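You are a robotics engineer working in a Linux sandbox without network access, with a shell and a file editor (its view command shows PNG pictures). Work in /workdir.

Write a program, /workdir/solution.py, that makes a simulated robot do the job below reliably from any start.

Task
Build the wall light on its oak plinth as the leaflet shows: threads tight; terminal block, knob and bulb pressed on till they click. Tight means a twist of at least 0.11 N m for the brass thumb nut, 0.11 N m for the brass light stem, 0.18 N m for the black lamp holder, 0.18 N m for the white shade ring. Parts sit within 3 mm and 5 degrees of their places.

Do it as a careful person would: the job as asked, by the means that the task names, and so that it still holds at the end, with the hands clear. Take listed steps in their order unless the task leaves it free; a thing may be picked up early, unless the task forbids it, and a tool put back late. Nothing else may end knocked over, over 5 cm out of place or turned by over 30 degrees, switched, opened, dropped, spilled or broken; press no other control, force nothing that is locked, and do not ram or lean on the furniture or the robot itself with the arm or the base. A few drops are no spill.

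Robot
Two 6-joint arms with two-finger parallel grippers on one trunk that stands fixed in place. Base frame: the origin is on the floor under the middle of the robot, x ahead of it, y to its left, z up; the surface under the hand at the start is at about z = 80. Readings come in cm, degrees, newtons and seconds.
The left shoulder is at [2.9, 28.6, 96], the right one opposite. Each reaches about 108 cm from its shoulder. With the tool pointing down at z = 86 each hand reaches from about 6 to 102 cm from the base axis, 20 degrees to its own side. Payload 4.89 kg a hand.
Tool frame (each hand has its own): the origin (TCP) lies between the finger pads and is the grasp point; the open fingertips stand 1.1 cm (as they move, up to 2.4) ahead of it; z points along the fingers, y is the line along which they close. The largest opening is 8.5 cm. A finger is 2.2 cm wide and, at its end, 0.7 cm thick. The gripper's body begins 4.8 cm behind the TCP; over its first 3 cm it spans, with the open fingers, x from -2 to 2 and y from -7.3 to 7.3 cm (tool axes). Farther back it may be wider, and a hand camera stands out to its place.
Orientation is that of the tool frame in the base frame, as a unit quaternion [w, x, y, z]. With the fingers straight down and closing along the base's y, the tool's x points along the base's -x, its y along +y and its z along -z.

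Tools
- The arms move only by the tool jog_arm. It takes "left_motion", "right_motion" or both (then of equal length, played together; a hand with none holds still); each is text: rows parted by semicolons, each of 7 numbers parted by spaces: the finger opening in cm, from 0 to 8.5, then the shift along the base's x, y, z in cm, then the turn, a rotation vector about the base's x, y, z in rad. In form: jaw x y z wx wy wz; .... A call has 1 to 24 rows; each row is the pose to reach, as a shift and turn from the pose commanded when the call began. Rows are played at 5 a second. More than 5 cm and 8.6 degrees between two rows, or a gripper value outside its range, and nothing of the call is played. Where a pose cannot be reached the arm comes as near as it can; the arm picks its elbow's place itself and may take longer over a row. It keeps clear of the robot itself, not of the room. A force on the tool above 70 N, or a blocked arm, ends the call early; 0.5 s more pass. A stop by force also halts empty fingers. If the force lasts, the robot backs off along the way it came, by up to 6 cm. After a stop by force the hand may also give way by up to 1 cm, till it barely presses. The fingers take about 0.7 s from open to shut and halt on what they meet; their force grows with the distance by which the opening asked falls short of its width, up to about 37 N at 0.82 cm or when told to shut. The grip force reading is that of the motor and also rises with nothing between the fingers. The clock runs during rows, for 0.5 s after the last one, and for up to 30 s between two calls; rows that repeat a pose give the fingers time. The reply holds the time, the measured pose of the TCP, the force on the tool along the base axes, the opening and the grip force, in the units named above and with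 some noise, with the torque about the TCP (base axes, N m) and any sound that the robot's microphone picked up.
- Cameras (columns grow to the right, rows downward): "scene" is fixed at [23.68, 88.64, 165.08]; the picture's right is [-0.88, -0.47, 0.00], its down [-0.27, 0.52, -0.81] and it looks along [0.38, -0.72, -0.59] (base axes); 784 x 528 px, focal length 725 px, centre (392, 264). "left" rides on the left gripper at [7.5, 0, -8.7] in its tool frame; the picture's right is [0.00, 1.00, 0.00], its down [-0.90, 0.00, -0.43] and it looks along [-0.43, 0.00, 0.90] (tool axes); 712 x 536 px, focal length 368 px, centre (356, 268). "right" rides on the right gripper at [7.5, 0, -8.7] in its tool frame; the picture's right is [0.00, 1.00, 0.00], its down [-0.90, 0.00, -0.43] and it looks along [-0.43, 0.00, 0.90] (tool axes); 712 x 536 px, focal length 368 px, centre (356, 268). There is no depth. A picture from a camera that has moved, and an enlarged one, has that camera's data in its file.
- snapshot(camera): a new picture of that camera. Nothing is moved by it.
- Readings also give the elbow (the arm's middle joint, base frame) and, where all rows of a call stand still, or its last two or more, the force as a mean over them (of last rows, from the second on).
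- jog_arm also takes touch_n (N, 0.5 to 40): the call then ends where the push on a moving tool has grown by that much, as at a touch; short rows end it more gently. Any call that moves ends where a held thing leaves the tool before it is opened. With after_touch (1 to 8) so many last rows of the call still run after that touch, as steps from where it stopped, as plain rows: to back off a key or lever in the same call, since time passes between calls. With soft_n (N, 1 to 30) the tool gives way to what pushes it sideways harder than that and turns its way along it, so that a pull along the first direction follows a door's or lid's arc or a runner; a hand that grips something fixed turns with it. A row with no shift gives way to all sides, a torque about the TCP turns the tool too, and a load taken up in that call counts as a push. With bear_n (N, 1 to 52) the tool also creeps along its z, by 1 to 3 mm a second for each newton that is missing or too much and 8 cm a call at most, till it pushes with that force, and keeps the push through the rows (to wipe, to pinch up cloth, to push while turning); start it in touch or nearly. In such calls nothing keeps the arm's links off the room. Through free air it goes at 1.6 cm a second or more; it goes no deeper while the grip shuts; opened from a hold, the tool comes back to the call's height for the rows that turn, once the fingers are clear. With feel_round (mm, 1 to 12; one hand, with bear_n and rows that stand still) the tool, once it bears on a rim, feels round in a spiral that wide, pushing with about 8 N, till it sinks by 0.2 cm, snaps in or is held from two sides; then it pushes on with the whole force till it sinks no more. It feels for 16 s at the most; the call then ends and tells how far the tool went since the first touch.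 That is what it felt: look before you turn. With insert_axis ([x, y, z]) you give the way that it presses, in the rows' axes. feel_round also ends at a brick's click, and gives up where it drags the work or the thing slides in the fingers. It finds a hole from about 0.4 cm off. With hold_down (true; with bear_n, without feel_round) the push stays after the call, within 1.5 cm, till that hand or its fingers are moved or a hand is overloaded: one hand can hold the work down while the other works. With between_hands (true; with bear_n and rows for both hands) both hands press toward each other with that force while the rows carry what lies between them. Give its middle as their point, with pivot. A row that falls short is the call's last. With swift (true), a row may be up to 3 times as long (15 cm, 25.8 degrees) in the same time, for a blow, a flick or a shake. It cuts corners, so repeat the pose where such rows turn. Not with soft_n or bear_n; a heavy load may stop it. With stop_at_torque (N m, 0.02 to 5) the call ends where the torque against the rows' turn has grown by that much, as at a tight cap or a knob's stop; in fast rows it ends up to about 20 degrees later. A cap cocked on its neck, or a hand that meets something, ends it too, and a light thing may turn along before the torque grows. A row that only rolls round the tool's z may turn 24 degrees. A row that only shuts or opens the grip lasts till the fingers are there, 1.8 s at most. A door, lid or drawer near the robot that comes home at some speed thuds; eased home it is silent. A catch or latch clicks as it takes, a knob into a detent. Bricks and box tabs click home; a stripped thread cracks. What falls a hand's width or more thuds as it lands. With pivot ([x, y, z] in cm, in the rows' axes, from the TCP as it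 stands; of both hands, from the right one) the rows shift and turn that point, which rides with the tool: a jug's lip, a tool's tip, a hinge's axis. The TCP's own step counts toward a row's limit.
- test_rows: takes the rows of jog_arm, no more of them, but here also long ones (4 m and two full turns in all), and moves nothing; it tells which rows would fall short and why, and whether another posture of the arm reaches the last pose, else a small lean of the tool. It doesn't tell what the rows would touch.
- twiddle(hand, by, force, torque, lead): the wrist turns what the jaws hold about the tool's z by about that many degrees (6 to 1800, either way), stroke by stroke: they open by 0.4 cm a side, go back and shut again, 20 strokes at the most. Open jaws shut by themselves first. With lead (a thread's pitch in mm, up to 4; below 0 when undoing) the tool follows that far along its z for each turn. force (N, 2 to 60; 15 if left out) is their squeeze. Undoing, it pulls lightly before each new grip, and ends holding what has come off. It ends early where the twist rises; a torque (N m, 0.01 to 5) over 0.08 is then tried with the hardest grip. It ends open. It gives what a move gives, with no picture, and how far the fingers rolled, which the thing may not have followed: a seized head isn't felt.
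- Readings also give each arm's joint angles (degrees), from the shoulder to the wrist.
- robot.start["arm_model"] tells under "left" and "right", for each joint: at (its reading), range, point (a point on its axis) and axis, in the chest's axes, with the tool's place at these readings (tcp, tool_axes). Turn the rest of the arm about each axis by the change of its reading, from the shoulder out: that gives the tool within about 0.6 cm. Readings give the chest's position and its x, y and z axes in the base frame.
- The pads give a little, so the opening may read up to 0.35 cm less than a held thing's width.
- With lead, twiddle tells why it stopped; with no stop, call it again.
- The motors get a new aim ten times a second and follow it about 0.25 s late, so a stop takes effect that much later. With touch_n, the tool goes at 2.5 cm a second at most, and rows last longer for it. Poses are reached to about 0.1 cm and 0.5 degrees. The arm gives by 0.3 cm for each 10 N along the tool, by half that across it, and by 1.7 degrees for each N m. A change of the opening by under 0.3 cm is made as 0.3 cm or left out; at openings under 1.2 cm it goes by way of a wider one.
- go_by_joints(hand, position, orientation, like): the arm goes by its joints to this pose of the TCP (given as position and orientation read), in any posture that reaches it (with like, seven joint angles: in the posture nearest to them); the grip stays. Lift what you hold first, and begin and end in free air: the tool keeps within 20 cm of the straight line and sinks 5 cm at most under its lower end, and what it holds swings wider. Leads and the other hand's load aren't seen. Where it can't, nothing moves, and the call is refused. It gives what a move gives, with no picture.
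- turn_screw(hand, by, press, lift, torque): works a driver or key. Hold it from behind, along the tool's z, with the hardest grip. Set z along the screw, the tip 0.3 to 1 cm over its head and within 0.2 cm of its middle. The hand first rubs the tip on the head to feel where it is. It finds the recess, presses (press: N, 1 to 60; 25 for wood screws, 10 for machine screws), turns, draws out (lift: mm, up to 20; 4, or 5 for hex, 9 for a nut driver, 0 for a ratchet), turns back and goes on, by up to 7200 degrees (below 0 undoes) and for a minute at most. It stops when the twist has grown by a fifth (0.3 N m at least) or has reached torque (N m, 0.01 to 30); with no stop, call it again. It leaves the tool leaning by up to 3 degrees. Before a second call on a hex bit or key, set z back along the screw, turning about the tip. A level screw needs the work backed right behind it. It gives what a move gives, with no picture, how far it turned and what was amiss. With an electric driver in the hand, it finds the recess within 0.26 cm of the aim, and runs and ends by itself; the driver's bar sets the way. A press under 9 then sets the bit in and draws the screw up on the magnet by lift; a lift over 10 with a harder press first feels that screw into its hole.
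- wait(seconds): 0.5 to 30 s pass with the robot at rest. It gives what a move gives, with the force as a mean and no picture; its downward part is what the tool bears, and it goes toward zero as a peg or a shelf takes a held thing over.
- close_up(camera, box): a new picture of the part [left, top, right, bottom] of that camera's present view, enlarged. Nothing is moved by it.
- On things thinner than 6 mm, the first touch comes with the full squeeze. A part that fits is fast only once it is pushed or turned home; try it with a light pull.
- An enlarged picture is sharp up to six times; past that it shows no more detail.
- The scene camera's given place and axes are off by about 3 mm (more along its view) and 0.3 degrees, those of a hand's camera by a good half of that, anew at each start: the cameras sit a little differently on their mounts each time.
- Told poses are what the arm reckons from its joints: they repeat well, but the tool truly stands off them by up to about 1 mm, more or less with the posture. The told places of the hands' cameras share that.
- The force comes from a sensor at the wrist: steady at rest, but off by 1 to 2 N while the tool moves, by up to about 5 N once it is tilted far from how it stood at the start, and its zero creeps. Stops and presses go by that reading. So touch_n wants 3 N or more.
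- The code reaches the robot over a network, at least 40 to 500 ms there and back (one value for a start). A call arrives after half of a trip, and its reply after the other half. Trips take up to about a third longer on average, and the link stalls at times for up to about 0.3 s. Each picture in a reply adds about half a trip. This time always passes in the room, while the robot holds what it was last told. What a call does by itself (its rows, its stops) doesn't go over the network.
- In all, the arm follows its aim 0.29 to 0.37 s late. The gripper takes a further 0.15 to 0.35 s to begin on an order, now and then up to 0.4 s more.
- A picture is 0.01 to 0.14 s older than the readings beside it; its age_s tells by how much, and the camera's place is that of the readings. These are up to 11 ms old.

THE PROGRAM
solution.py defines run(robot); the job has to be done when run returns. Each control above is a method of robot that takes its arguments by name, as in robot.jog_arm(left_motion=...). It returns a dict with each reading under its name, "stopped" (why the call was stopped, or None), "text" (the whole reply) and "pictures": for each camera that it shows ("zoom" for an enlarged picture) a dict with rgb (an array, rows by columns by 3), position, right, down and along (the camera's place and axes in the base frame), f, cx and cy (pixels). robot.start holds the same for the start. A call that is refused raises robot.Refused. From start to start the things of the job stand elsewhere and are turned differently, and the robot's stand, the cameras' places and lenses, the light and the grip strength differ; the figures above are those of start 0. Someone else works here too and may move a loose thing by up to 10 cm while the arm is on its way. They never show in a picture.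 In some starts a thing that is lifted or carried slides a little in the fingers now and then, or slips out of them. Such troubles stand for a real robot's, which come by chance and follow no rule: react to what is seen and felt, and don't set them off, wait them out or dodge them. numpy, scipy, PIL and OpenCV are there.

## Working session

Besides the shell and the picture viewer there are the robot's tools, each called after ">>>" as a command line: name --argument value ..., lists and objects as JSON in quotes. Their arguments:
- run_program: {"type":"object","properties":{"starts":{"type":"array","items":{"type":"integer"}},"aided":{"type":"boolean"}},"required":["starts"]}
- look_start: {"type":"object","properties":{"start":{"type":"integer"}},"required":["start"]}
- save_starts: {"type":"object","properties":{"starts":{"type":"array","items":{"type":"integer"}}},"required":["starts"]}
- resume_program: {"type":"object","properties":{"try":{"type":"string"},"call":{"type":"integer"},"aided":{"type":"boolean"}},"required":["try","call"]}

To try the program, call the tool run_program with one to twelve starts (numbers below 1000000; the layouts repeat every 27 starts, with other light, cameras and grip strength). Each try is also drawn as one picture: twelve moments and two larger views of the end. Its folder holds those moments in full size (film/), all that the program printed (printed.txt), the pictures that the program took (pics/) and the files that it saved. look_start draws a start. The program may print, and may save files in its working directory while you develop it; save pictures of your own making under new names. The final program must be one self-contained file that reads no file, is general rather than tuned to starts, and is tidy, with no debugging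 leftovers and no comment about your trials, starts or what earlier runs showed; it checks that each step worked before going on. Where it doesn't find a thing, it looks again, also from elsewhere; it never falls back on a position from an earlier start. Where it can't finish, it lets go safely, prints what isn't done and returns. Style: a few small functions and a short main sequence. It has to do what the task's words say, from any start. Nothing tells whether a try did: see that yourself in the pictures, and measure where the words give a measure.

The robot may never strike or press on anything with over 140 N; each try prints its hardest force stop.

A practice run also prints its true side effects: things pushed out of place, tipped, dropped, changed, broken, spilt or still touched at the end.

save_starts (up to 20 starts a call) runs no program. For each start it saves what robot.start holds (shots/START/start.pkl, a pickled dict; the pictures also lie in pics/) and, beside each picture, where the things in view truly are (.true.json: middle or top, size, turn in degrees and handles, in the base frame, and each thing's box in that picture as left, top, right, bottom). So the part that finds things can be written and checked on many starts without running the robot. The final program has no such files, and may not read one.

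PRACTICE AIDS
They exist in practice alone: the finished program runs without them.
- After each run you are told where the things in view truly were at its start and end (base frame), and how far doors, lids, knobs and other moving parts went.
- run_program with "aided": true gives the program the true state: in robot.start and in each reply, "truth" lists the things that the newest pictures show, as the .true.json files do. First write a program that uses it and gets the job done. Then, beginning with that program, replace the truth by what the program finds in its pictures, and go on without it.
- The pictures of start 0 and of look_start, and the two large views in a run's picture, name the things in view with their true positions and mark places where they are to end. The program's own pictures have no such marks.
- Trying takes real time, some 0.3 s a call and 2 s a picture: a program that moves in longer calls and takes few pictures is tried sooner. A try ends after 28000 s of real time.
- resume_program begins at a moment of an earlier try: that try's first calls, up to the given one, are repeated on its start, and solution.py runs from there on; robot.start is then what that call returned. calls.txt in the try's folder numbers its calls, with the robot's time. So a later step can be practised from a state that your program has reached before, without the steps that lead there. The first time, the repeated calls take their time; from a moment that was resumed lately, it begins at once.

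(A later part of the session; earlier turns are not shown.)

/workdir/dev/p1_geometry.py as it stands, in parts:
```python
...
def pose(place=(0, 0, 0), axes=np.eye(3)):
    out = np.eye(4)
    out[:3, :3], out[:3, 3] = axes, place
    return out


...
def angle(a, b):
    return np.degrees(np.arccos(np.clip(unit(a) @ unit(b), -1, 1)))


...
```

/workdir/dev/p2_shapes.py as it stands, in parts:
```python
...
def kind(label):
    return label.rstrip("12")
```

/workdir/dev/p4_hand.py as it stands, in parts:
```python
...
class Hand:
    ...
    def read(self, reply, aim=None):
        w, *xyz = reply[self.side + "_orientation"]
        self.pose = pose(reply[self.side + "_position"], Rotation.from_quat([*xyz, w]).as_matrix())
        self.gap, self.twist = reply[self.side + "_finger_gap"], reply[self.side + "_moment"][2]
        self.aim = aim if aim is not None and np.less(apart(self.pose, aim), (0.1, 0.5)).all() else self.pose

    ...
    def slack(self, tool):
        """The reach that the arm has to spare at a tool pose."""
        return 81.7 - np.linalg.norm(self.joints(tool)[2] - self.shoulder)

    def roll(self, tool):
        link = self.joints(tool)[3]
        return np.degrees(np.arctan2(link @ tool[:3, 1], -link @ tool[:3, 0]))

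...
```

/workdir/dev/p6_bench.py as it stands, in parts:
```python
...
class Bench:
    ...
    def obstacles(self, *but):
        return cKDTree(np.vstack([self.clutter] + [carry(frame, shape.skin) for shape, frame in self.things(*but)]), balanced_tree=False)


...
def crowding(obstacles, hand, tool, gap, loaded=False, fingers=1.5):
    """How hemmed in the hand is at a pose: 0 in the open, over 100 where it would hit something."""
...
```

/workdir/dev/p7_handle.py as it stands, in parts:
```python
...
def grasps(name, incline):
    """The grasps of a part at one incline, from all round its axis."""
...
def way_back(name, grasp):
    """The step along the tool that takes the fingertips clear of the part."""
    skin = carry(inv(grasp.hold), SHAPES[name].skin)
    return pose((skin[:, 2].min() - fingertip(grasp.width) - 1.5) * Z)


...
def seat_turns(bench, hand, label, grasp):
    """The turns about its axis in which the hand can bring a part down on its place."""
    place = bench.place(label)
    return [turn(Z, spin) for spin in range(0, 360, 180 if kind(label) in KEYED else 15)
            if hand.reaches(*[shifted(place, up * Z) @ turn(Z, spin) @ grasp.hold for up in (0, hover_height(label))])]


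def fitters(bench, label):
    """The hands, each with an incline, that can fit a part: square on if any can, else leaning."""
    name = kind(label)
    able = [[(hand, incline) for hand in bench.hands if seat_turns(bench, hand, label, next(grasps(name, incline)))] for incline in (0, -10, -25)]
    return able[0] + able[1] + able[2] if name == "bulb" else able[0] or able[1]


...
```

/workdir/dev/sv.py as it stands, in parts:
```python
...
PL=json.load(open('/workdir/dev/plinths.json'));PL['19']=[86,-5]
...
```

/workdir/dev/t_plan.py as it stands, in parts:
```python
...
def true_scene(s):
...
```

```bash
cd /workdir/dev; cat t_plan.py t_scene.py sv.py rec.py dbg.py mont.py; ls /tmp/*.pkl
```

```text
from sv import *
def true_scene(s):
    b=Bench(Dummy());px,py=PL[str(s%27)];b.lamp=pose((px,py+2.5,83.1))@turn(Z,90)
    lamp,_,cl=pickle.load(open('/tmp/scene110.pkl','rb'));cl=carry(b.lamp@inv(lamp),cl);b.clutter=cl[(cl[:,0]>px-14)|(cl[:,2]>86)]
    for n,c,y,t in parts(s):
        l=n if n!='nut' else 'nut1' if 'nut1' not in b.loose else 'nut2'
        T=pose(c)@turn(Z,y)@turn(X,t)@pose(-SHAPES[n].middle)
        if t>4 and n not in KEYED: T=T@turn(Z,heading(T[2]))
        b.loose[l]=T
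    k=cKDTree(np.vstack([carry(f,SHAPES[kind(l)].skin) for l,f in b.loose.items()]));b.clutter=b.clutter[k.query(b.clutter)[0]>1]
    return b
if __name__=='__main__':
  for s in [int(a) for a in sys.argv[1:]]:
    b=true_scene(s);t=time.time();o=[]
    for l in STEPS:
        if l not in b.loose: continue
        h=picker(b,l);h.aim=pose(b.loose[l][:3,3]+6*Z)@DOWN;op=min(grasp_options(b,h,l),key=lambda o:o[0],default=None)
        f=''.join('%s%d'%(x.side[0],i) for x,i in fitters(b,l) if i!=-25 and(l!='bulb' or i==0))
        o.append('%s[%s]%s:'%(l,f,h.side[0].upper())+('NONE' if op is None else '%d%s %.1f t%.0f'%(op[1].incline,'' if op[3] else '*',op[0],angle((b.loose[l]@op[1].hold)[:3,2],-Z))))
        del b.loose[l];b.built.append(l)
    print(s,PL[str(s)],'%.0fs'%(time.time()-t),' '.join(o),flush=True)
from sv import *
for s in [int(a) for a in sys.argv[1:]]:
    b=Bench(Dummy());t=time.time();note_scene(b,old_survey(s));P=parts(s);o=[]
    for l in STEPS:
        if l not in b.loose: o.append(l+' MISSING');continue
        m=carry(b.loose[l],SHAPES[kind(l)].middle);q=min((q for q in P if q[0]==kind(l)),key=lambda q:np.linalg.norm(q[1]-m))
        o.append('%s %.1f(%.0f/%.0f)'%(l,np.linalg.norm(q[1]-m),angle(b.loose[l][:3,2],Z),q[3]))
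    print(s,'%.0fs'%(time.time()-t),(b.lamp[:2,3]-PL[str(s%27)]).round(2),'%.1f'%heading(b.lamp[:3,0]),' '.join(o),flush=True)
    cv2.imwrite('/tmp/h%d.png'%s,hmap(b.obstacles().data));pickle.dump((b.lamp,b.loose,b.clutter),open('/tmp/scene%d.pkl'%s,'wb'))
from p8_fit import *
from dbg import draw,fmt
import pickle,json,glob,time,sys
STARTS=[108,109,110,111,113,114,116,117,120,122,123,130]
PL=json.load(open('/workdir/dev/plinths.json'));PL['19']=[86,-5]
def old_survey(s):
    return [View(rgb,cam,f,c-.5,[(finger_screen(round(gap,1)),tool)]) for rgb,cam,f,c,tool,gap in pickle.load(open('/workdir/runs/013_start%d/survey.pkl'%s,'rb'))]
NAMES={'brass cover rose':'rose','brass gallery cup':'cup','green enamel shade':'shade','lever terminal block':'block','brass thumb nut':'nut','black dimmer knob':'knob','brass light stem':'stem','black lamp holder':'holder','white shade ring':'ring','opal globe bulb':'bulb'}
def parts(s):
    out=[]
    for f in sorted(glob.glob('/workdir/shots/%d/pics/*.true.json'%(s%27))):
        for t in json.load(open(f))['things']:
            if t['name'] in NAMES and not any(np.allclose(t['centre'],o[1],atol=.3) for o in out): out.append((NAMES[t['name']],np.array(t['centre']),t['yaw'],t['tilt']))
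    return out
class Dummy:
    def __init__(s,n=0): s.start=pickle.load(open('/workdir/shots/%d/start.pkl'%n,'rb'))
def hmap(P,res=.2):
    H=np.full((int(80/res),int(150/res)),np.nan)
    i=((112-P[:,0])/res).astype(int);j=((75-P[:,1])/res).astype(int);k=(i>=0)&(i<H.shape[0])&(j>=0)&(j<H.shape[1])
    o=np.argsort(P[k,2]);H[i[k][o],j[k][o]]=P[k,2][o]
    H=cv2.dilate(np.nan_to_num(H).astype(np.float32),np.ones((2,2)))
    im=cv2.applyColorMap(np.clip(np.sqrt(np.clip(H-79.7,0,30)/30)*255,0,255).astype(np.uint8),cv2.COLORMAP_TURBO);im[H==0]=0
    return im
"""dev: record every reply so that things can be analysed offline"""
import pickle,time,numpy as np
class Rec:
    def __init__(s,robot): s._r=robot;s.start=robot.start;s.Refused=robot.Refused;s.log=[];s.n=0
    def __getattr__(s,name):
        f=getattr(s._r,name)
        def call(**k):
            t=time.time();rep=f(**k);s.n+=1
            s.log.append((name,k,{a:b for a,b in rep.items() if a!='pictures'},time.time()-t))
            return rep
        return call
    def save(s): pickle.dump(({a:b for a,b in s.start.items() if a!='pictures'},s.log),open('log.pkl','wb'))
from p3_vision import *
import json
from mont import mont
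def mkview(c):
    A=np.array([c['right'],c['down'],c['along']],float).T
    u,_,vt=np.linalg.svd(A)
    return View(np.ascontiguousarray(c['rgb']),pose(c['position'],u@vt),c['f'],(c['cx'],c['cy']))
def loadview(f):
    c=json.load(open(f+'.json'));c['rgb']=cv2.imread(f+'.png')[:,:,::-1];return mkview(c)
def draw(v,items,crop=True,gamma=.75,text=None,size=500):
    im=(255*(v.rgb[:,:,::-1]/255.)**gamma).astype(np.uint8).copy()
    px=[]
    for k,(sh,T) in enumerate(items):
        p,_=sh.edges(carry(inv(T),v.eye));p=carry(T,p);p=p[v.shows(p)]
        px.append(v.project(p)[0])
    o=np.zeros(2);s=1
    if crop and px and len(np.vstack(px)):
        a=np.vstack(px);c=(a.min(0)+a.max(0))/2;h=(a.max(0)-a.min(0)).max()*.62+4
        s=size/(2*h);o=c-h
        im=cv2.warpAffine(im,np.array([[s,0,-o[0]*s],[0,s,-o[1]*s]]),(size,size),flags=cv2.INTER_CUBIC)
    for k,q in enumerate(px):
        for x,y in (q-o)*s: cv2.circle(im,(int(round(x*16)),int(round(y*16))),20,[(255,0,255),(255,255,0),(0,0,255)][k%3],-1,cv2.LINE_AA,4)
    if text: cv2.putText(im,text,(4,18),0,.55,(0,0,0),3);cv2.putText(im,text,(4,18),0,.55,(0,255,255),1)
    return im
def fmt(T): return 'p %s tilt %.1f dir %.0f yaw %.1f'%(T[:3,3].round(3),angle(T[:3,2],Z),heading(T[:3,2]),heading(T[:3,0]))
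import sys,cv2,numpy as np,os
def mont(files,out,cols=3,w=520,gamma=1.0):
    ims=[]
    for f in files:
        im=cv2.imread(f) if isinstance(f,str) else f
        im=cv2.resize(im,(w,int(round(im.shape[0]*w/im.shape[1]))),interpolation=cv2.INTER_AREA)
        if gamma!=1: im=(255*(im/255.)**gamma).astype(np.uint8)
        if isinstance(f,str): cv2.putText(im,os.path.basename(f)[:-4],(4,14),0,0.45,(0,255,255),1)
        ims.append(im)
    h=max(i.shape[0] for i in ims)
    ims=[np.pad(i,((0,h-i.shape[0]),(0,0),(0,0))) for i in ims]
    while len(ims)%cols: ims.append(np.zeros_like(ims[0]))
    cv2.imwrite(out,np.vstack([np.hstack(ims[i:i+cols]) for i in range(0,len(ims),cols)]))
if __name__=='__main__':
    mont(sys.argv[5:],sys.argv[1],int(sys.argv[2]),int(sys.argv[3]),float(sys.argv[4]))
/tmp/scene108.pkl
/tmp/scene109.pkl
/tmp/scene110.pkl
/tmp/scene111.pkl
/tmp/scene113.pkl
/tmp/scene114.pkl
/tmp/scene116.pkl
/tmp/scene117.pkl
/tmp/scene120.pkl
/tmp/scene122.pkl
/tmp/scene123.pkl
/tmp/scene130.pkl
```

```bash
cd /workdir/dev; python3 - <<'E'
import re
s=open('p7_handle.py').read()
s=s.replace("""    able = [[(hand, incline) for hand in bench.hands if seat_turns(bench, hand, label, next(grasps(name, incline)))] for incline in (0, -10, -25)]
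    return able[0] + able[1] + able[2] if name == "bulb" else able[0] or able[1]""","""    able = [[(hand, incline) for hand in bench.hands if seat_turns(bench, hand, label, next(grasps(name, incline)))]
            for incline in ((0, -10, -25) if name == "bulb" else (0, -10))]
    return sum(able, []) if name == "bulb" else able[0] or able[1]""")
open('p7_handle.py','w').write(s)
E
export OMP_NUM_THREADS=1; (python3 t_plan.py $(seq 0 13) > /tmp/a.txt 2>&1 &  python3 t_plan.py $(seq 14 26) > /tmp/b.txt 2>&1; wait); cat /tmp/a.txt /tmp/b.txt
```

```text
0 [81.0, -10.0] 6s block[l0r0]L:0 1.8 t0 rose[r0]L:-10* 8.8 t10 nut1[l0r0]L:0 1.2 t0 nut2[r0]R:0 1.1 t0 knob[r0]R:0 0.9 t0 stem[r0]L:NONE cup[r0]R:0 1.2 t0 holder[r0]R:0 0.7 t0 shade[l0r0]R:0 1.1 t7 ring[r0]R:0 2.6 t0 bulb[r0]R:-10 4.2 t57
1 [81.0, -5.0] 6s block[l0r0]L:0 1.7 t0 rose[l0r0]L:0 0.7 t0 nut1[l0r0]L:0 1.0 t0 nut2[l0r0]L:0 1.0 t0 knob[r0]R:0 1.5 t0 stem[l0r0]L:80* 15.6 t10 cup[l0r0]L:0 1.0 t0 holder[l0r0]R:0 0.7 t0 shade[l0r0]R:0 1.2 t7 ring[r0]R:0 1.9 t0 bulb[r0]R:0 0.7 t0
2 [81.0, 0.0] 7s block[l0r0]L:-20* 10.6 t12 rose[l0r0]L:0 0.7 t0 nut1[l0r0]L:0 1.0 t0 nut2[l0r0]L:-25* 10.9 t25 knob[l0r0]R:0 1.0 t0 stem[l0r0]L:NONE cup[l0r0]L:0 1.8 t0 holder[l0r0]R:0 0.7 t0 shade[l0r0]R:0 1.1 t7 ring[l0]L:-10* 9.0 t10 bulb[l0]R:-10 5.7 t57
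3 [86.0, 5.0] 7s block[l0]L:0 0.9 t0 rose[l0]L:0 0.7 t0 nut1[l0]L:0 0.9 t0 nut2[l0]L:0 1.0 t0 knob[r0]R:0 1.0 t0 stem[l0]L:80* 15.3 t10 cup[l0]L:0 1.8 t0 holder[l0]L:0 0.7 t0 shade[l0r0]R:0 1.2 t7 ring[l-10]L:-10 2.1 t10 bulb[]R:-25 3.4 t25
4 [81.0, -10.0] 7s block[l0r0]L:0 3.9 t0 rose[r0]L:0* 7.7 t0 nut1[l0r0]L:0 1.0 t0 nut2[r0]R:0 1.0 t0 knob[r0]R:0 0.9 t0 stem[r0]R:80* 15.5 t10 cup[r0]R:0 1.3 t0 holder[r0]R:0 0.7 t0 shade[l0r0]R:0 1.1 t7 ring[r0]R:0 1.8 t17 bulb[r0]R:0 0.6 t0
5 [81.0, 5.0] 7s block[l0r0]L:0 1.8 t0 rose[l0]L:0 0.7 t0 nut1[l0]L:0 1.0 t0 nut2[l0r0]L:0 1.0 t0 knob[l0r0]L:0 1.0 t0 stem[l0]L:62* 15.0 t23 cup[l0]L:0 1.0 t0 holder[l0]L:0 0.8 t0 shade[l0r0]R:0 1.2 t7 ring[l0]R:20* 10.1 t4 bulb[l0]R:-10 4.5 t57
6 [86.0, 5.0] 6s block[l0]L:-20* 10.5 t7 rose[l0]L:0 0.7 t0 nut1[l0]L:0 1.0 t0 nut2[l0]L:0 0.9 t0 knob[r0]R:0 4.8 t23 stem[l0]L:80* 17.3 t20 cup[l0]L:0 1.0 t0 holder[l0]L:0 0.7 t0 shade[l0r0]R:0 1.2 t7 ring[l-10]R:-10* 9.0 t6 bulb[]R:-25 5.0 t42
7 [76.0, -10.0] 8s block[l0r0]R:0 1.5 t0 rose[l0r0]L:0 0.8 t0 nut1[l0r0]L:-20* 10.5 t20 nut2[l0r0]L:0 1.0 t0 knob[r0]R:0 1.0 t0 stem[l0r0]L:80* 15.8 t10 cup[l0r0]L:0 1.2 t0 holder[l0r0]R:0 0.7 t0 shade[l0r0]R:0 1.1 t7 ring[l0r0]R:0 0.9 t0 bulb[l0r0]R:0 0.6 t0
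8 [86.0, -10.0] 5s block[r0]R:0 1.0 t0 rose[r0]L:-10* 8.8 t10 nut1[r0]L:0* 8.0 t0 nut2[r0]R:0 1.1 t0 knob[r0]R:0 1.0 t0 stem[r0]R:80* 15.2 t10 cup[r0]L:0* 9.3 t14 holder[r0]R:0 0.7 t0 shade[l0r0]R:0 1.1 t7 ring[r-10]R:-10 3.6 t10 bulb[]R:80* 15.1 t1
9 [86.0, 10.0] 6s block[l0]L:0 1.5 t0 rose[l0]L:0 0.7 t0 nut1[l0]L:0 0.9 t0 nut2[l0]L:0 1.0 t0 knob[l0]L:0 1.0 t0 stem[l0]L:NONE cup[l0]L:0 2.8 t16 holder[l0]L:0 0.8 t0 shade[l0]R:0* 8.2 t7 ring[l0]L:-10* 9.8 t10 bulb[l0]R:-25 4.3 t42
10 [81.0, 0.0] 7s block[l0r0]L:0 3.9 t0 rose[l0r0]L:0 0.7 t0 nut1[l0r0]L:0 5.1 t0 nut2[l0r0]L:0 1.5 t0 knob[l0r0]R:0 1.0 t0 stem[l0r0]L:80* 19.2 t18 cup[l0r0]L:0 2.9 t22 holder[l0r0]L:0 0.8 t0 shade[l0r0]R:0 1.1 t7 ring[l0]L:0 1.1 t0 bulb[l0]R:-10 6.1 t57
11 [81.0, 10.0] 6s block[l0]L:0 1.5 t0 rose[l0]L:0 0.6 t0 nut1[l0]L:0 0.9 t0 nut2[l0]L:0 1.0 t0 knob[l0r0]L:0 1.0 t0 stem[l0]L:NONE cup[l0]L:0 1.0 t0 holder[l0]L:0 0.7 t0 shade[l0r0]R:0 1.2 t7 ring[l0]L:0 1.0 t0 bulb[l0]R:-25 5.8 t42
12 [81.0, -10.0] 6s block[l0r0]L:70* 14.5 t20 rose[r0]L:0* 7.7 t0 nut1[l0r0]L:0 1.0 t0 nut2[r0]R:0 1.8 t0 knob[r0]R:0 1.0 t0 stem[r0]R:NONE cup[r0]R:0 1.1 t0 holder[r0]R:0 0.7 t0 shade[l0r0]R:0 1.1 t7 ring[r0]R:0 4.6 t19 bulb[r0]R:-25 4.5 t42
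13 [81.0, 5.0] 6s block[l0r0]L:-20* 10.8 t14 rose[l0]L:0 0.7 t0 nut1[l0]L:0 1.0 t0 nut2[l0r0]L:0 0.9 t0 knob[l0r0]R:0 1.1 t0 stem[l0]L:80* 15.6 t10 cup[l0]L:0 1.2 t0 holder[l0]L:0 0.8 t0 shade[l0r0]R:0 1.2 t7 ring[l0]L:0 1.0 t0 bulb[l0]R:-10 1.8 t10
14 [86.0, -5.0] 6s block[r0]R:0 1.5 t0 rose[r0]L:0* 7.7 t0 nut1[l-10r-10]L:-10 2.0 t10 nut2[r0]L:0* 7.9 t0 knob[r0]R:0 4.2 t21 stem[l-10r-10]L:NONE cup[l-10r-10]L:-10 2.0 t10 holder[l-10r-10]R:30* 11.9 t46 shade[l0r0]R:0 1.2 t7 ring[l-10r-10]R:-10 2.0 t10 bulb[]R:-10 1.8 t10
15 [81.0, 10.0] 6s block[l0]L:0 1.1 t0 rose[l0]L:0 0.7 t0 nut1[l0]L:0 2.0 t0 nut2[l0]L:70* 14.5 t20 knob[l0r0]L:0 1.0 t0 stem[l0]L:80* 14.3 t10 cup[l0]L:0 1.0 t0 holder[l0]L:0 0.8 t0 shade[l0r0]R:0 1.2 t7 ring[l0]L:0 1.0 t0 bulb[l0]R:-25 5.8 t42
16 [76.0, 0.0] 8s block[l0r0]L:0 4.1 t0 rose[l0r0]L:0 0.7 t0 nut1[l0r0]L:0 1.0 t0 nut2[l0r0]L:0 1.0 t0 knob[l0r0]R:0 1.0 t0 stem[l0r0]L:80* 15.8 t10 cup[l0r0]L:0 0.9 t0 holder[l0r0]R:0 0.7 t0 shade[l0r0]R:0 1.2 t7 ring[l0r0]R:0 1.9 t0 bulb[l0r0]R:0 0.7 t0
17 [86.0, 5.0] 6s block[l0]L:0 1.7 t0 rose[l0]L:0 0.7 t0 nut1[l0]L:0 1.0 t0 nut2[l0]L:0 0.9 t0 knob[r0]R:0 1.0 t0 stem[l0]L:NONE cup[l0]L:-20* 9.2 t1 holder[l0]L:0 0.8 t0 shade[l0r0]R:0 1.2 t7 ring[l-10]R:-10* 9.0 t11 bulb[]R:-25 5.8 t42
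18 [86.0, 0.0] 7s block[l0]L:0 1.6 t0 rose[l0]L:0 0.7 t0 nut1[l0]L:0 1.2 t0 nut2[l-10r-10]L:-10 2.0 t10 knob[r0]R:0 1.0 t0 stem[l-10r-10]L:45* 14.8 t47 cup[l-10r-10]L:-10 2.3 t10 holder[l-10r-10]L:-10 1.8 t10 shade[l0r0]R:0 1.2 t7 ring[l-10r-10]R:-10 1.9 t10 bulb[]R:-25 8.8 t43
19 [86, -5] 6s block[r0]R:NONE rose[r0]L:0* 7.7 t0 nut1[l-10r-10]L:-10 2.0 t10 nut2[r0]R:0 1.1 t0 knob[r0]R:0 4.5 t37 stem[l-10r-10]L:80* 15.2 t10 cup[l-10r-10]L:-10 2.8 t7 holder[l-10r-10]R:-10 1.9 t10 shade[l0r0]R:0 1.2 t7 ring[l-10r-10]R:-10 1.9 t10 bulb[]R:-25 4.3 t42
20 [81.0, -5.0] 6s block[l0r0]L:20* 10.4 t3 rose[l0r0]L:0 0.7 t0 nut1[l0r0]L:0 1.0 t0 nut2[l0r0]L:70* 15.7 t20 knob[r0]R:0 1.0 t0 stem[l0r0]L:NONE cup[l0r0]L:0 1.3 t0 holder[l0r0]R:0 0.7 t0 shade[l0r0]R:0 1.2 t7 ring[r0]R:0 0.9 t0 bulb[r0]R:0 0.7 t0
21 [76.0, 5.0] 8s block[l0r0]L:-10* 12.0 t10 rose[l0r0]L:0 0.7 t0 nut1[l0r0]L:0 0.9 t0 nut2[l0r0]L:0 1.4 t0 knob[l0r0]L:0 1.0 t0 stem[l0r0]L:62* 17.3 t28 cup[l0r0]L:0 1.0 t0 holder[l0r0]R:0 0.7 t0 shade[l0r0]R:0 1.1 t7 ring[l0r0]R:0 1.4 t0 bulb[l0r0]R:-10 4.5 t57
22 [86.0, 5.0] 6s block[l0]L:0 1.3 t0 rose[l0]L:0 0.7 t0 nut1[l0]L:0 1.0 t0 nut2[l0]L:0 1.0 t0 knob[r0]R:0 1.0 t0 stem[l0]L:80* 14.7 t10 cup[l0]L:0 2.4 t12 holder[l0]L:62* 14.7 t12 shade[l0r0]R:0 1.2 t7 ring[l-10]L:-10 2.6 t11 bulb[]R:-25 3.4 t25
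23 [81.0, 0.0] 7s block[l0r0]L:-20* 10.8 t14 rose[l0r0]L:0 0.7 t0 nut1[l0r0]L:0 1.0 t0 nut2[l0r0]L:0 1.3 t0 knob[l0r0]R:0 0.9 t0 stem[l0r0]L:80* 14.7 t10 cup[l0r0]L:0 1.8 t0 holder[l0r0]R:0 0.8 t0 shade[l0r0]R:0 1.2 t7 ring[l0]R:0* 7.9 t0 bulb[l0]R:-25 4.9 t42
24 [81.0, 0.0] 6s block[l0r0]L:20* 10.3 t7 rose[l0r0]L:0 0.7 t0 nut1[l0r0]L:0 1.2 t0 nut2[l0r0]L:0 1.0 t0 knob[l0r0]L:0 1.0 t0 stem[l0r0]L:80* 15.5 t10 cup[l0r0]L:0 2.0 t0 holder[l0r0]R:0 0.8 t0 shade[l0r0]R:0 1.2 t7 ring[l0]R:0* 9.1 t0 bulb[l0]R:-25 5.0 t42
25 [86.0, 5.0] 6s block[l0]L:0 1.0 t0 rose[l0]L:0 0.7 t0 nut1[l0]L:-20* 10.8 t20 nut2[l0]L:0 1.8 t0 knob[r0]R:0 1.0 t0 stem[l0]L:62* 13.3 t28 cup[l0]L:0 1.1 t0 holder[l0]L:0 0.7 t0 shade[l0r0]R:0 1.2 t7 ring[l-10]R:0* 8.4 t0 bulb[]R:-25 3.4 t25
26 [81.0, 0.0] 6s block[l0r0]L:0 1.8 t0 rose[l0r0]L:0 0.7 t0 nut1[l0r0]L:0 0.9 t0 nut2[l0r0]L:0 1.7 t0 knob[l0r0]R:0 1.0 t0 stem[l0r0]L:80* 19.9 t18 cup[l0r0]L:0 1.0 t0 holder[l0r0]R:0 0.7 t0 shade[l0r0]R:0 1.2 t7 ring[l0]R:0* 8.1 t0 bulb[l0]R:-10 1.8 t10
```

```bash
cd /workdir/dev; cat > t_plan2.py <<'E'
from t_plan import *
l=sys.argv[1]
for s in [int(a) for a in sys.argv[2:]]:
    b=true_scene(s)
    for k in STEPS[:STEPS.index(l)]:
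        if k in b.loose: del b.loose[k]
        b.built.append(k)
    f=b.loose[l];name=kind(l);ob=b.obstacles(l)
    print(s,PL[str(s)],fmt(f))
    for h in b.hands:
        h.aim=pose(f[:3,3]+6*Z)@DOWN
        for inc in (0,-10,10,-20,20,-25,30,45,62,70,80):
            o=[]
            for g in grasps(name,inc):
                t=f@g.hold;back=way_back(name,g)
                if t[2,2]<-.2:
                    o.append((crowding(ob,h,t,g.width+.8,fingers=.8),crowding(ob,h,t,g.width,fingers=.8),crowding(ob,h,t@back,g.width+.8),h.slack(t),h.slack(t@back),h.roll(t),angle(t[:3,2],-Z)))
            o.sort()
            if o and o[0][3]>-8: print('  ',h.side,inc,' | '.join(' '.join('%.1f'%x for x in q) for q in o[:2]))
E
OMP_NUM_THREADS=1 python3 t_plan2.py stem 0 2 9 11 12 14 17 20; OMP_NUM_THREADS=1 python3 t_plan2.py block 19
```

```text
0 [81.0, -10.0] p [79.891 22.976 80.9  ] tilt 90.0 dir 9 yaw 144.0
   left 45 130.5 129.0 129.3 -6.1 -8.6 -146.3 60.0 | 130.7 130.0 126.7 -6.2 -8.9 -161.2 52.2
   left 62 117.0 116.5 114.7 2.2 0.5 -168.2 40.1 | 117.2 117.2 124.4 -1.2 -3.1 170.3 28.0
   left 70 106.6 106.4 110.6 -0.1 -1.8 160.3 24.8 | 108.6 108.6 106.6 2.5 1.0 169.3 20.0
   left 80 2.1 2.1 103.5 7.2 6.2 168.2 10.0 | 104.3 103.4 0.0 4.4 3.1 160.9 18.0
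2 [81.0, 0.0] p [93.885 38.779 80.9  ] tilt 90.0 dir 153 yaw -72.0
   left -20 131.3 131.3 117.4 22.5 26.9 -159.3 70.0 | 132.5 132.3 117.8 21.5 25.6 -170.9 70.7
   left 20 132.2 132.2 118.0 22.5 26.9 20.7 70.0 | 133.3 133.1 118.4 21.5 25.6 9.1 70.7
   left -25 120.1 119.9 112.3 24.7 28.6 -145.2 65.9 | 120.8 120.7 113.5 22.8 26.2 -164.9 65.9
   left 30 114.6 114.4 113.3 25.2 29.0 36.8 61.1 | 115.9 115.9 114.5 24.3 27.8 28.2 60.0
   left 45 113.0 112.9 103.3 24.7 27.7 39.8 46.9 | 113.1 113.1 105.7 23.2 25.6 34.7 45.0
   left 62 105.4 105.4 103.3 18.8 19.9 37.4 28.0 | 107.7 107.3 104.7 21.1 22.7 39.3 31.5
   left 70 106.2 105.4 106.1 12.9 12.9 39.0 24.8 | 109.6 109.6 107.9 16.0 16.5 37.5 20.0
   left 80 104.7 104.5 2.6 8.7 8.2 39.9 18.0 | 107.1 106.9 105.9 14.9 15.3 35.4 18.0
9 [86.0, 10.0] p [81.965 43.516 80.908] tilt 85.0 dir -2 yaw 178.0
   left 45 125.7 125.1 125.5 -7.9 -10.8 161.6 47.8 | 126.9 126.6 125.3 -7.4 -10.3 175.2 42.1
   left 62 2.5 2.4 2.6 0.4 -1.5 -169.7 23.0 | 2.8 2.0 2.1 0.6 -1.3 179.8 27.1
   left 70 1.2 0.3 0.1 4.3 3.0 -168.8 15.0 | 1.9 1.3 0.0 4.5 3.2 -177.8 20.9
   left 80 1.2 0.0 0.1 9.3 8.5 -167.8 5.0 | 1.4 0.6 0.0 9.5 8.7 -174.8 15.7
11 [81.0, 10.0] p [69.331 16.39  81.8  ] tilt 90.0 dir 54 yaw -171.0
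   left -20 106.8 106.0 121.7 9.6 6.9 -6.0 70.7 | 109.4 107.0 111.3 11.3 8.8 9.2 72.8
   left 20 115.9 115.4 112.5 12.4 10.1 -153.9 76.0 | 116.6 116.3 112.2 11.3 8.8 -170.8 72.8
   left -25 106.5 106.9 108.7 11.1 8.8 -11.0 65.9 | 108.1 107.3 2.7 13.3 11.3 3.5 68.5
   left 30 109.9 109.7 2.4 13.0 10.9 163.8 61.1 | 110.1 109.9 104.5 9.7 7.3 151.8 60.0
   left 45 106.6 105.9 0.0 22.7 21.7 158.8 52.2 | 106.8 105.9 0.0 13.5 11.5 140.6 45.0
   left 62 104.9 105.3 0.0 23.4 22.7 136.0 31.5 | 105.5 105.3 0.0 17.2 15.9 130.4 28.0
   left 70 104.2 104.8 0.0 25.3 24.9 130.9 24.8 | 105.4 105.0 0.0 18.8 17.7 126.5 20.0
   left 80 3.3 104.0 0.0 27.4 27.4 125.3 18.0 | 105.9 105.5 0.0 20.7 19.8 122.2 10.0
   right 70 104.2 104.8 0.0 -6.9 -8.3 171.4 24.8 | 105.4 105.0 0.0 -8.1 -9.6 163.4 20.0
   right 80 3.3 104.0 0.0 -2.0 -2.9 167.8 18.0 | 105.9 105.5 0.0 -3.3 -4.3 161.8 10.0
12 [81.0, -10.0] p [72.484 13.675 81.8  ] tilt 90.0 dir -53 yaw 82.0
   left 45 107.0 106.0 1.6 -5.7 -8.8 -145.9 46.9 | 107.2 106.2 117.0 -8.4 -11.8 -135.0 52.2
   left 62 105.7 104.1 0.0 0.5 -1.7 -141.2 31.5 | 105.8 105.7 105.5 -3.0 -5.5 -132.1 40.1
   left 70 105.8 104.8 0.0 7.2 5.7 -147.0 20.0 | 106.0 105.3 1.3 -0.1 -2.2 -131.1 35.5
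   left 80 105.7 103.9 0.0 7.8 6.4 -137.8 18.0 | 105.8 104.8 0.0 3.8 2.1 -130.4 31.5
   right -20 108.4 107.3 108.2 -3.5 -5.6 47.0 70.7 | 110.0 107.5 118.4 -6.6 -9.0 56.0 72.8
   right -25 107.1 107.8 107.5 -3.3 -5.1 51.8 65.9 | 107.8 107.7 105.3 0.4 -1.1 43.7 65.0
   right 30 114.3 114.3 109.7 -3.0 -4.8 -123.9 61.1 | 114.4 114.4 112.0 1.4 -0.0 -130.6 60.0
   right 45 107.0 106.0 1.6 -2.5 -4.2 -114.0 46.9 | 107.2 106.2 116.7 -8.1 -10.3 -109.5 52.2
   right 62 105.7 104.1 0.0 -2.3 -3.8 -106.5 31.5 | 105.8 105.7 105.5 -9.0 -11.0 -103.6 40.1
   right 70 105.8 104.8 0.0 4.8 4.2 -105.5 20.0 | 106.0 105.3 1.3 -9.3 -11.2 -101.4 35.5
   right 80 105.7 103.9 0.0 -2.3 -3.5 -100.6 18.0 | 105.8 104.8 0.0 -9.5 -11.3 -98.9 31.5
14 [86.0, -5.0] p [86.354 29.839 82.535] tilt 108.0 dir -63 yaw -63.0
   left 45 114.3 114.2 107.8 -7.1 -9.7 -160.1 64.5 | 114.3 114.3 111.5 -11.2 -14.0 -152.3 63.0
   left 62 105.5 106.0 2.8 -5.9 -8.0 -139.1 46.0 | 107.3 107.6 0.2 -0.7 -2.3 -142.0 48.2
   left 70 106.2 106.3 0.4 -3.4 -5.1 -134.2 38.0 | 107.3 106.2 0.1 2.1 0.8 -135.3 40.8
   left 80 106.3 105.7 0.0 -0.3 -1.7 -129.0 28.0 | 107.2 105.9 0.0 5.4 4.5 -128.5 31.7
17 [86.0, 5.0] p [73.66  14.762 81.8  ] tilt 90.0 dir -38 yaw 97.0
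   left 45 113.5 112.9 108.2 -4.2 -7.1 154.2 60.0 | 114.4 113.9 114.3 -5.2 -8.1 136.3 69.3
   left 62 105.9 106.0 0.5 1.6 -0.5 -160.6 28.0 | 106.1 106.0 0.2 3.1 1.2 -170.2 31.5
   left 70 104.3 105.1 0.0 7.0 5.5 -166.8 24.8 | 105.4 105.4 0.4 5.3 3.7 -158.6 20.0
   left 80 3.4 104.2 0.0 11.8 10.9 -162.7 18.0 | 105.9 105.7 0.2 10.0 9.0 -156.5 10.0
   right -20 120.6 120.1 120.0 -4.6 -6.5 -18.4 76.0 | 120.6 120.4 130.6 -15.6 -18.7 48.1 72.8
   right 20 121.2 120.7 120.7 -4.6 -6.5 161.6 76.0 | 121.2 121.0 131.2 -15.6 -18.7 -131.9 72.8
   right -25 118.7 118.5 113.5 -6.3 -8.2 18.5 65.9 | 119.3 119.2 113.2 -9.4 -11.5 30.1 65.0
   right 30 115.7 115.6 112.4 -4.5 -6.2 -155.3 61.1 | 117.4 117.3 113.4 -1.3 -2.6 -166.6 64.3
   right 45 113.5 112.9 108.2 8.7 8.9 -151.2 60.0 | 114.4 114.0 114.4 11.1 11.9 -154.8 69.3
   right 62 105.9 106.0 0.5 -1.7 -2.7 -123.5 28.0 | 106.1 106.0 0.2 4.6 4.2 -127.1 31.5
   right 70 104.3 105.1 0.0 6.2 6.1 -122.7 24.8 | 105.4 105.4 0.4 -0.4 -1.2 -120.0 20.0
   right 80 3.4 104.2 0.0 7.9 8.0 -118.1 18.0 | 105.9 105.7 0.2 1.1 0.5 -116.3 10.0
20 [81.0, -5.0] p [65.668 17.25  81.8  ] tilt 90.0 dir -6 yaw 129.0
   left -20 106.0 106.0 131.5 -6.0 -10.7 -1.1 70.0 | 106.7 107.1 129.6 -6.6 -11.3 -15.7 70.7
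   left -25 105.4 105.4 124.0 -5.1 -9.1 -1.3 65.0 | 106.3 107.3 121.1 -5.9 -9.9 -15.7 65.9
   left 30 109.4 109.4 115.1 -3.4 -7.2 178.4 60.0 | 109.5 109.4 113.4 -4.3 -8.2 164.3 61.1
   left 45 3.1 3.2 0.1 2.3 -0.8 177.6 45.0 | 105.4 105.3 0.8 3.1 0.1 -169.3 46.9
   left 62 2.2 2.2 0.0 9.7 7.6 176.8 28.0 | 104.1 103.7 0.0 10.9 8.9 -172.2 31.5
   left 70 1.6 1.6 0.0 13.5 11.8 176.5 20.0 | 103.5 3.0 0.0 14.8 13.3 -173.7 24.8
   left 80 0.7 0.8 0.0 18.3 17.2 176.1 10.0 | 2.8 2.2 0.0 16.3 15.0 168.0 18.0
   right 62 2.2 2.2 0.0 -4.6 -6.2 -148.3 28.0 | 104.1 103.7 0.0 -9.4 -11.5 -140.1 31.5
   right 70 1.6 1.6 0.0 -1.8 -3.1 -145.5 20.0 | 103.5 3.0 0.0 -7.0 -8.7 -138.4 24.8
   right 80 0.7 0.8 0.0 1.6 0.8 -142.5 10.0 | 2.8 2.2 0.0 6.8 6.5 -147.0 18.0
19 [86, -5] p [68.889 10.825 80.9  ] tilt 90.0 dir 6 yaw 96.0
   left -20 115.0 115.1 113.7 -7.0 -8.9 -5.4 70.0
   left 20 125.1 125.1 119.8 -7.0 -8.9 174.6 70.0
   left -25 111.2 111.2 108.9 -5.3 -7.4 -6.8 65.0
   left 30 115.5 115.6 109.6 -3.6 -5.7 171.9 60.0
   left 45 110.5 110.6 106.5 1.9 -0.1 168.1 45.0
   left 62 2.8 3.4 0.0 8.8 7.2 164.1 28.0
   left 70 1.9 2.4 0.0 12.2 10.9 162.4 20.0
   left 80 1.0 1.4 0.0 16.5 15.5 160.5 10.0
   right 62 2.8 3.4 0.0 -2.9 -4.4 -161.1 28.0
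   right 70 1.9 2.4 0.0 0.5 -0.8 -159.2 20.0
   right 80 1.0 1.4 0.0 4.7 3.8 -157.3 10.0
```

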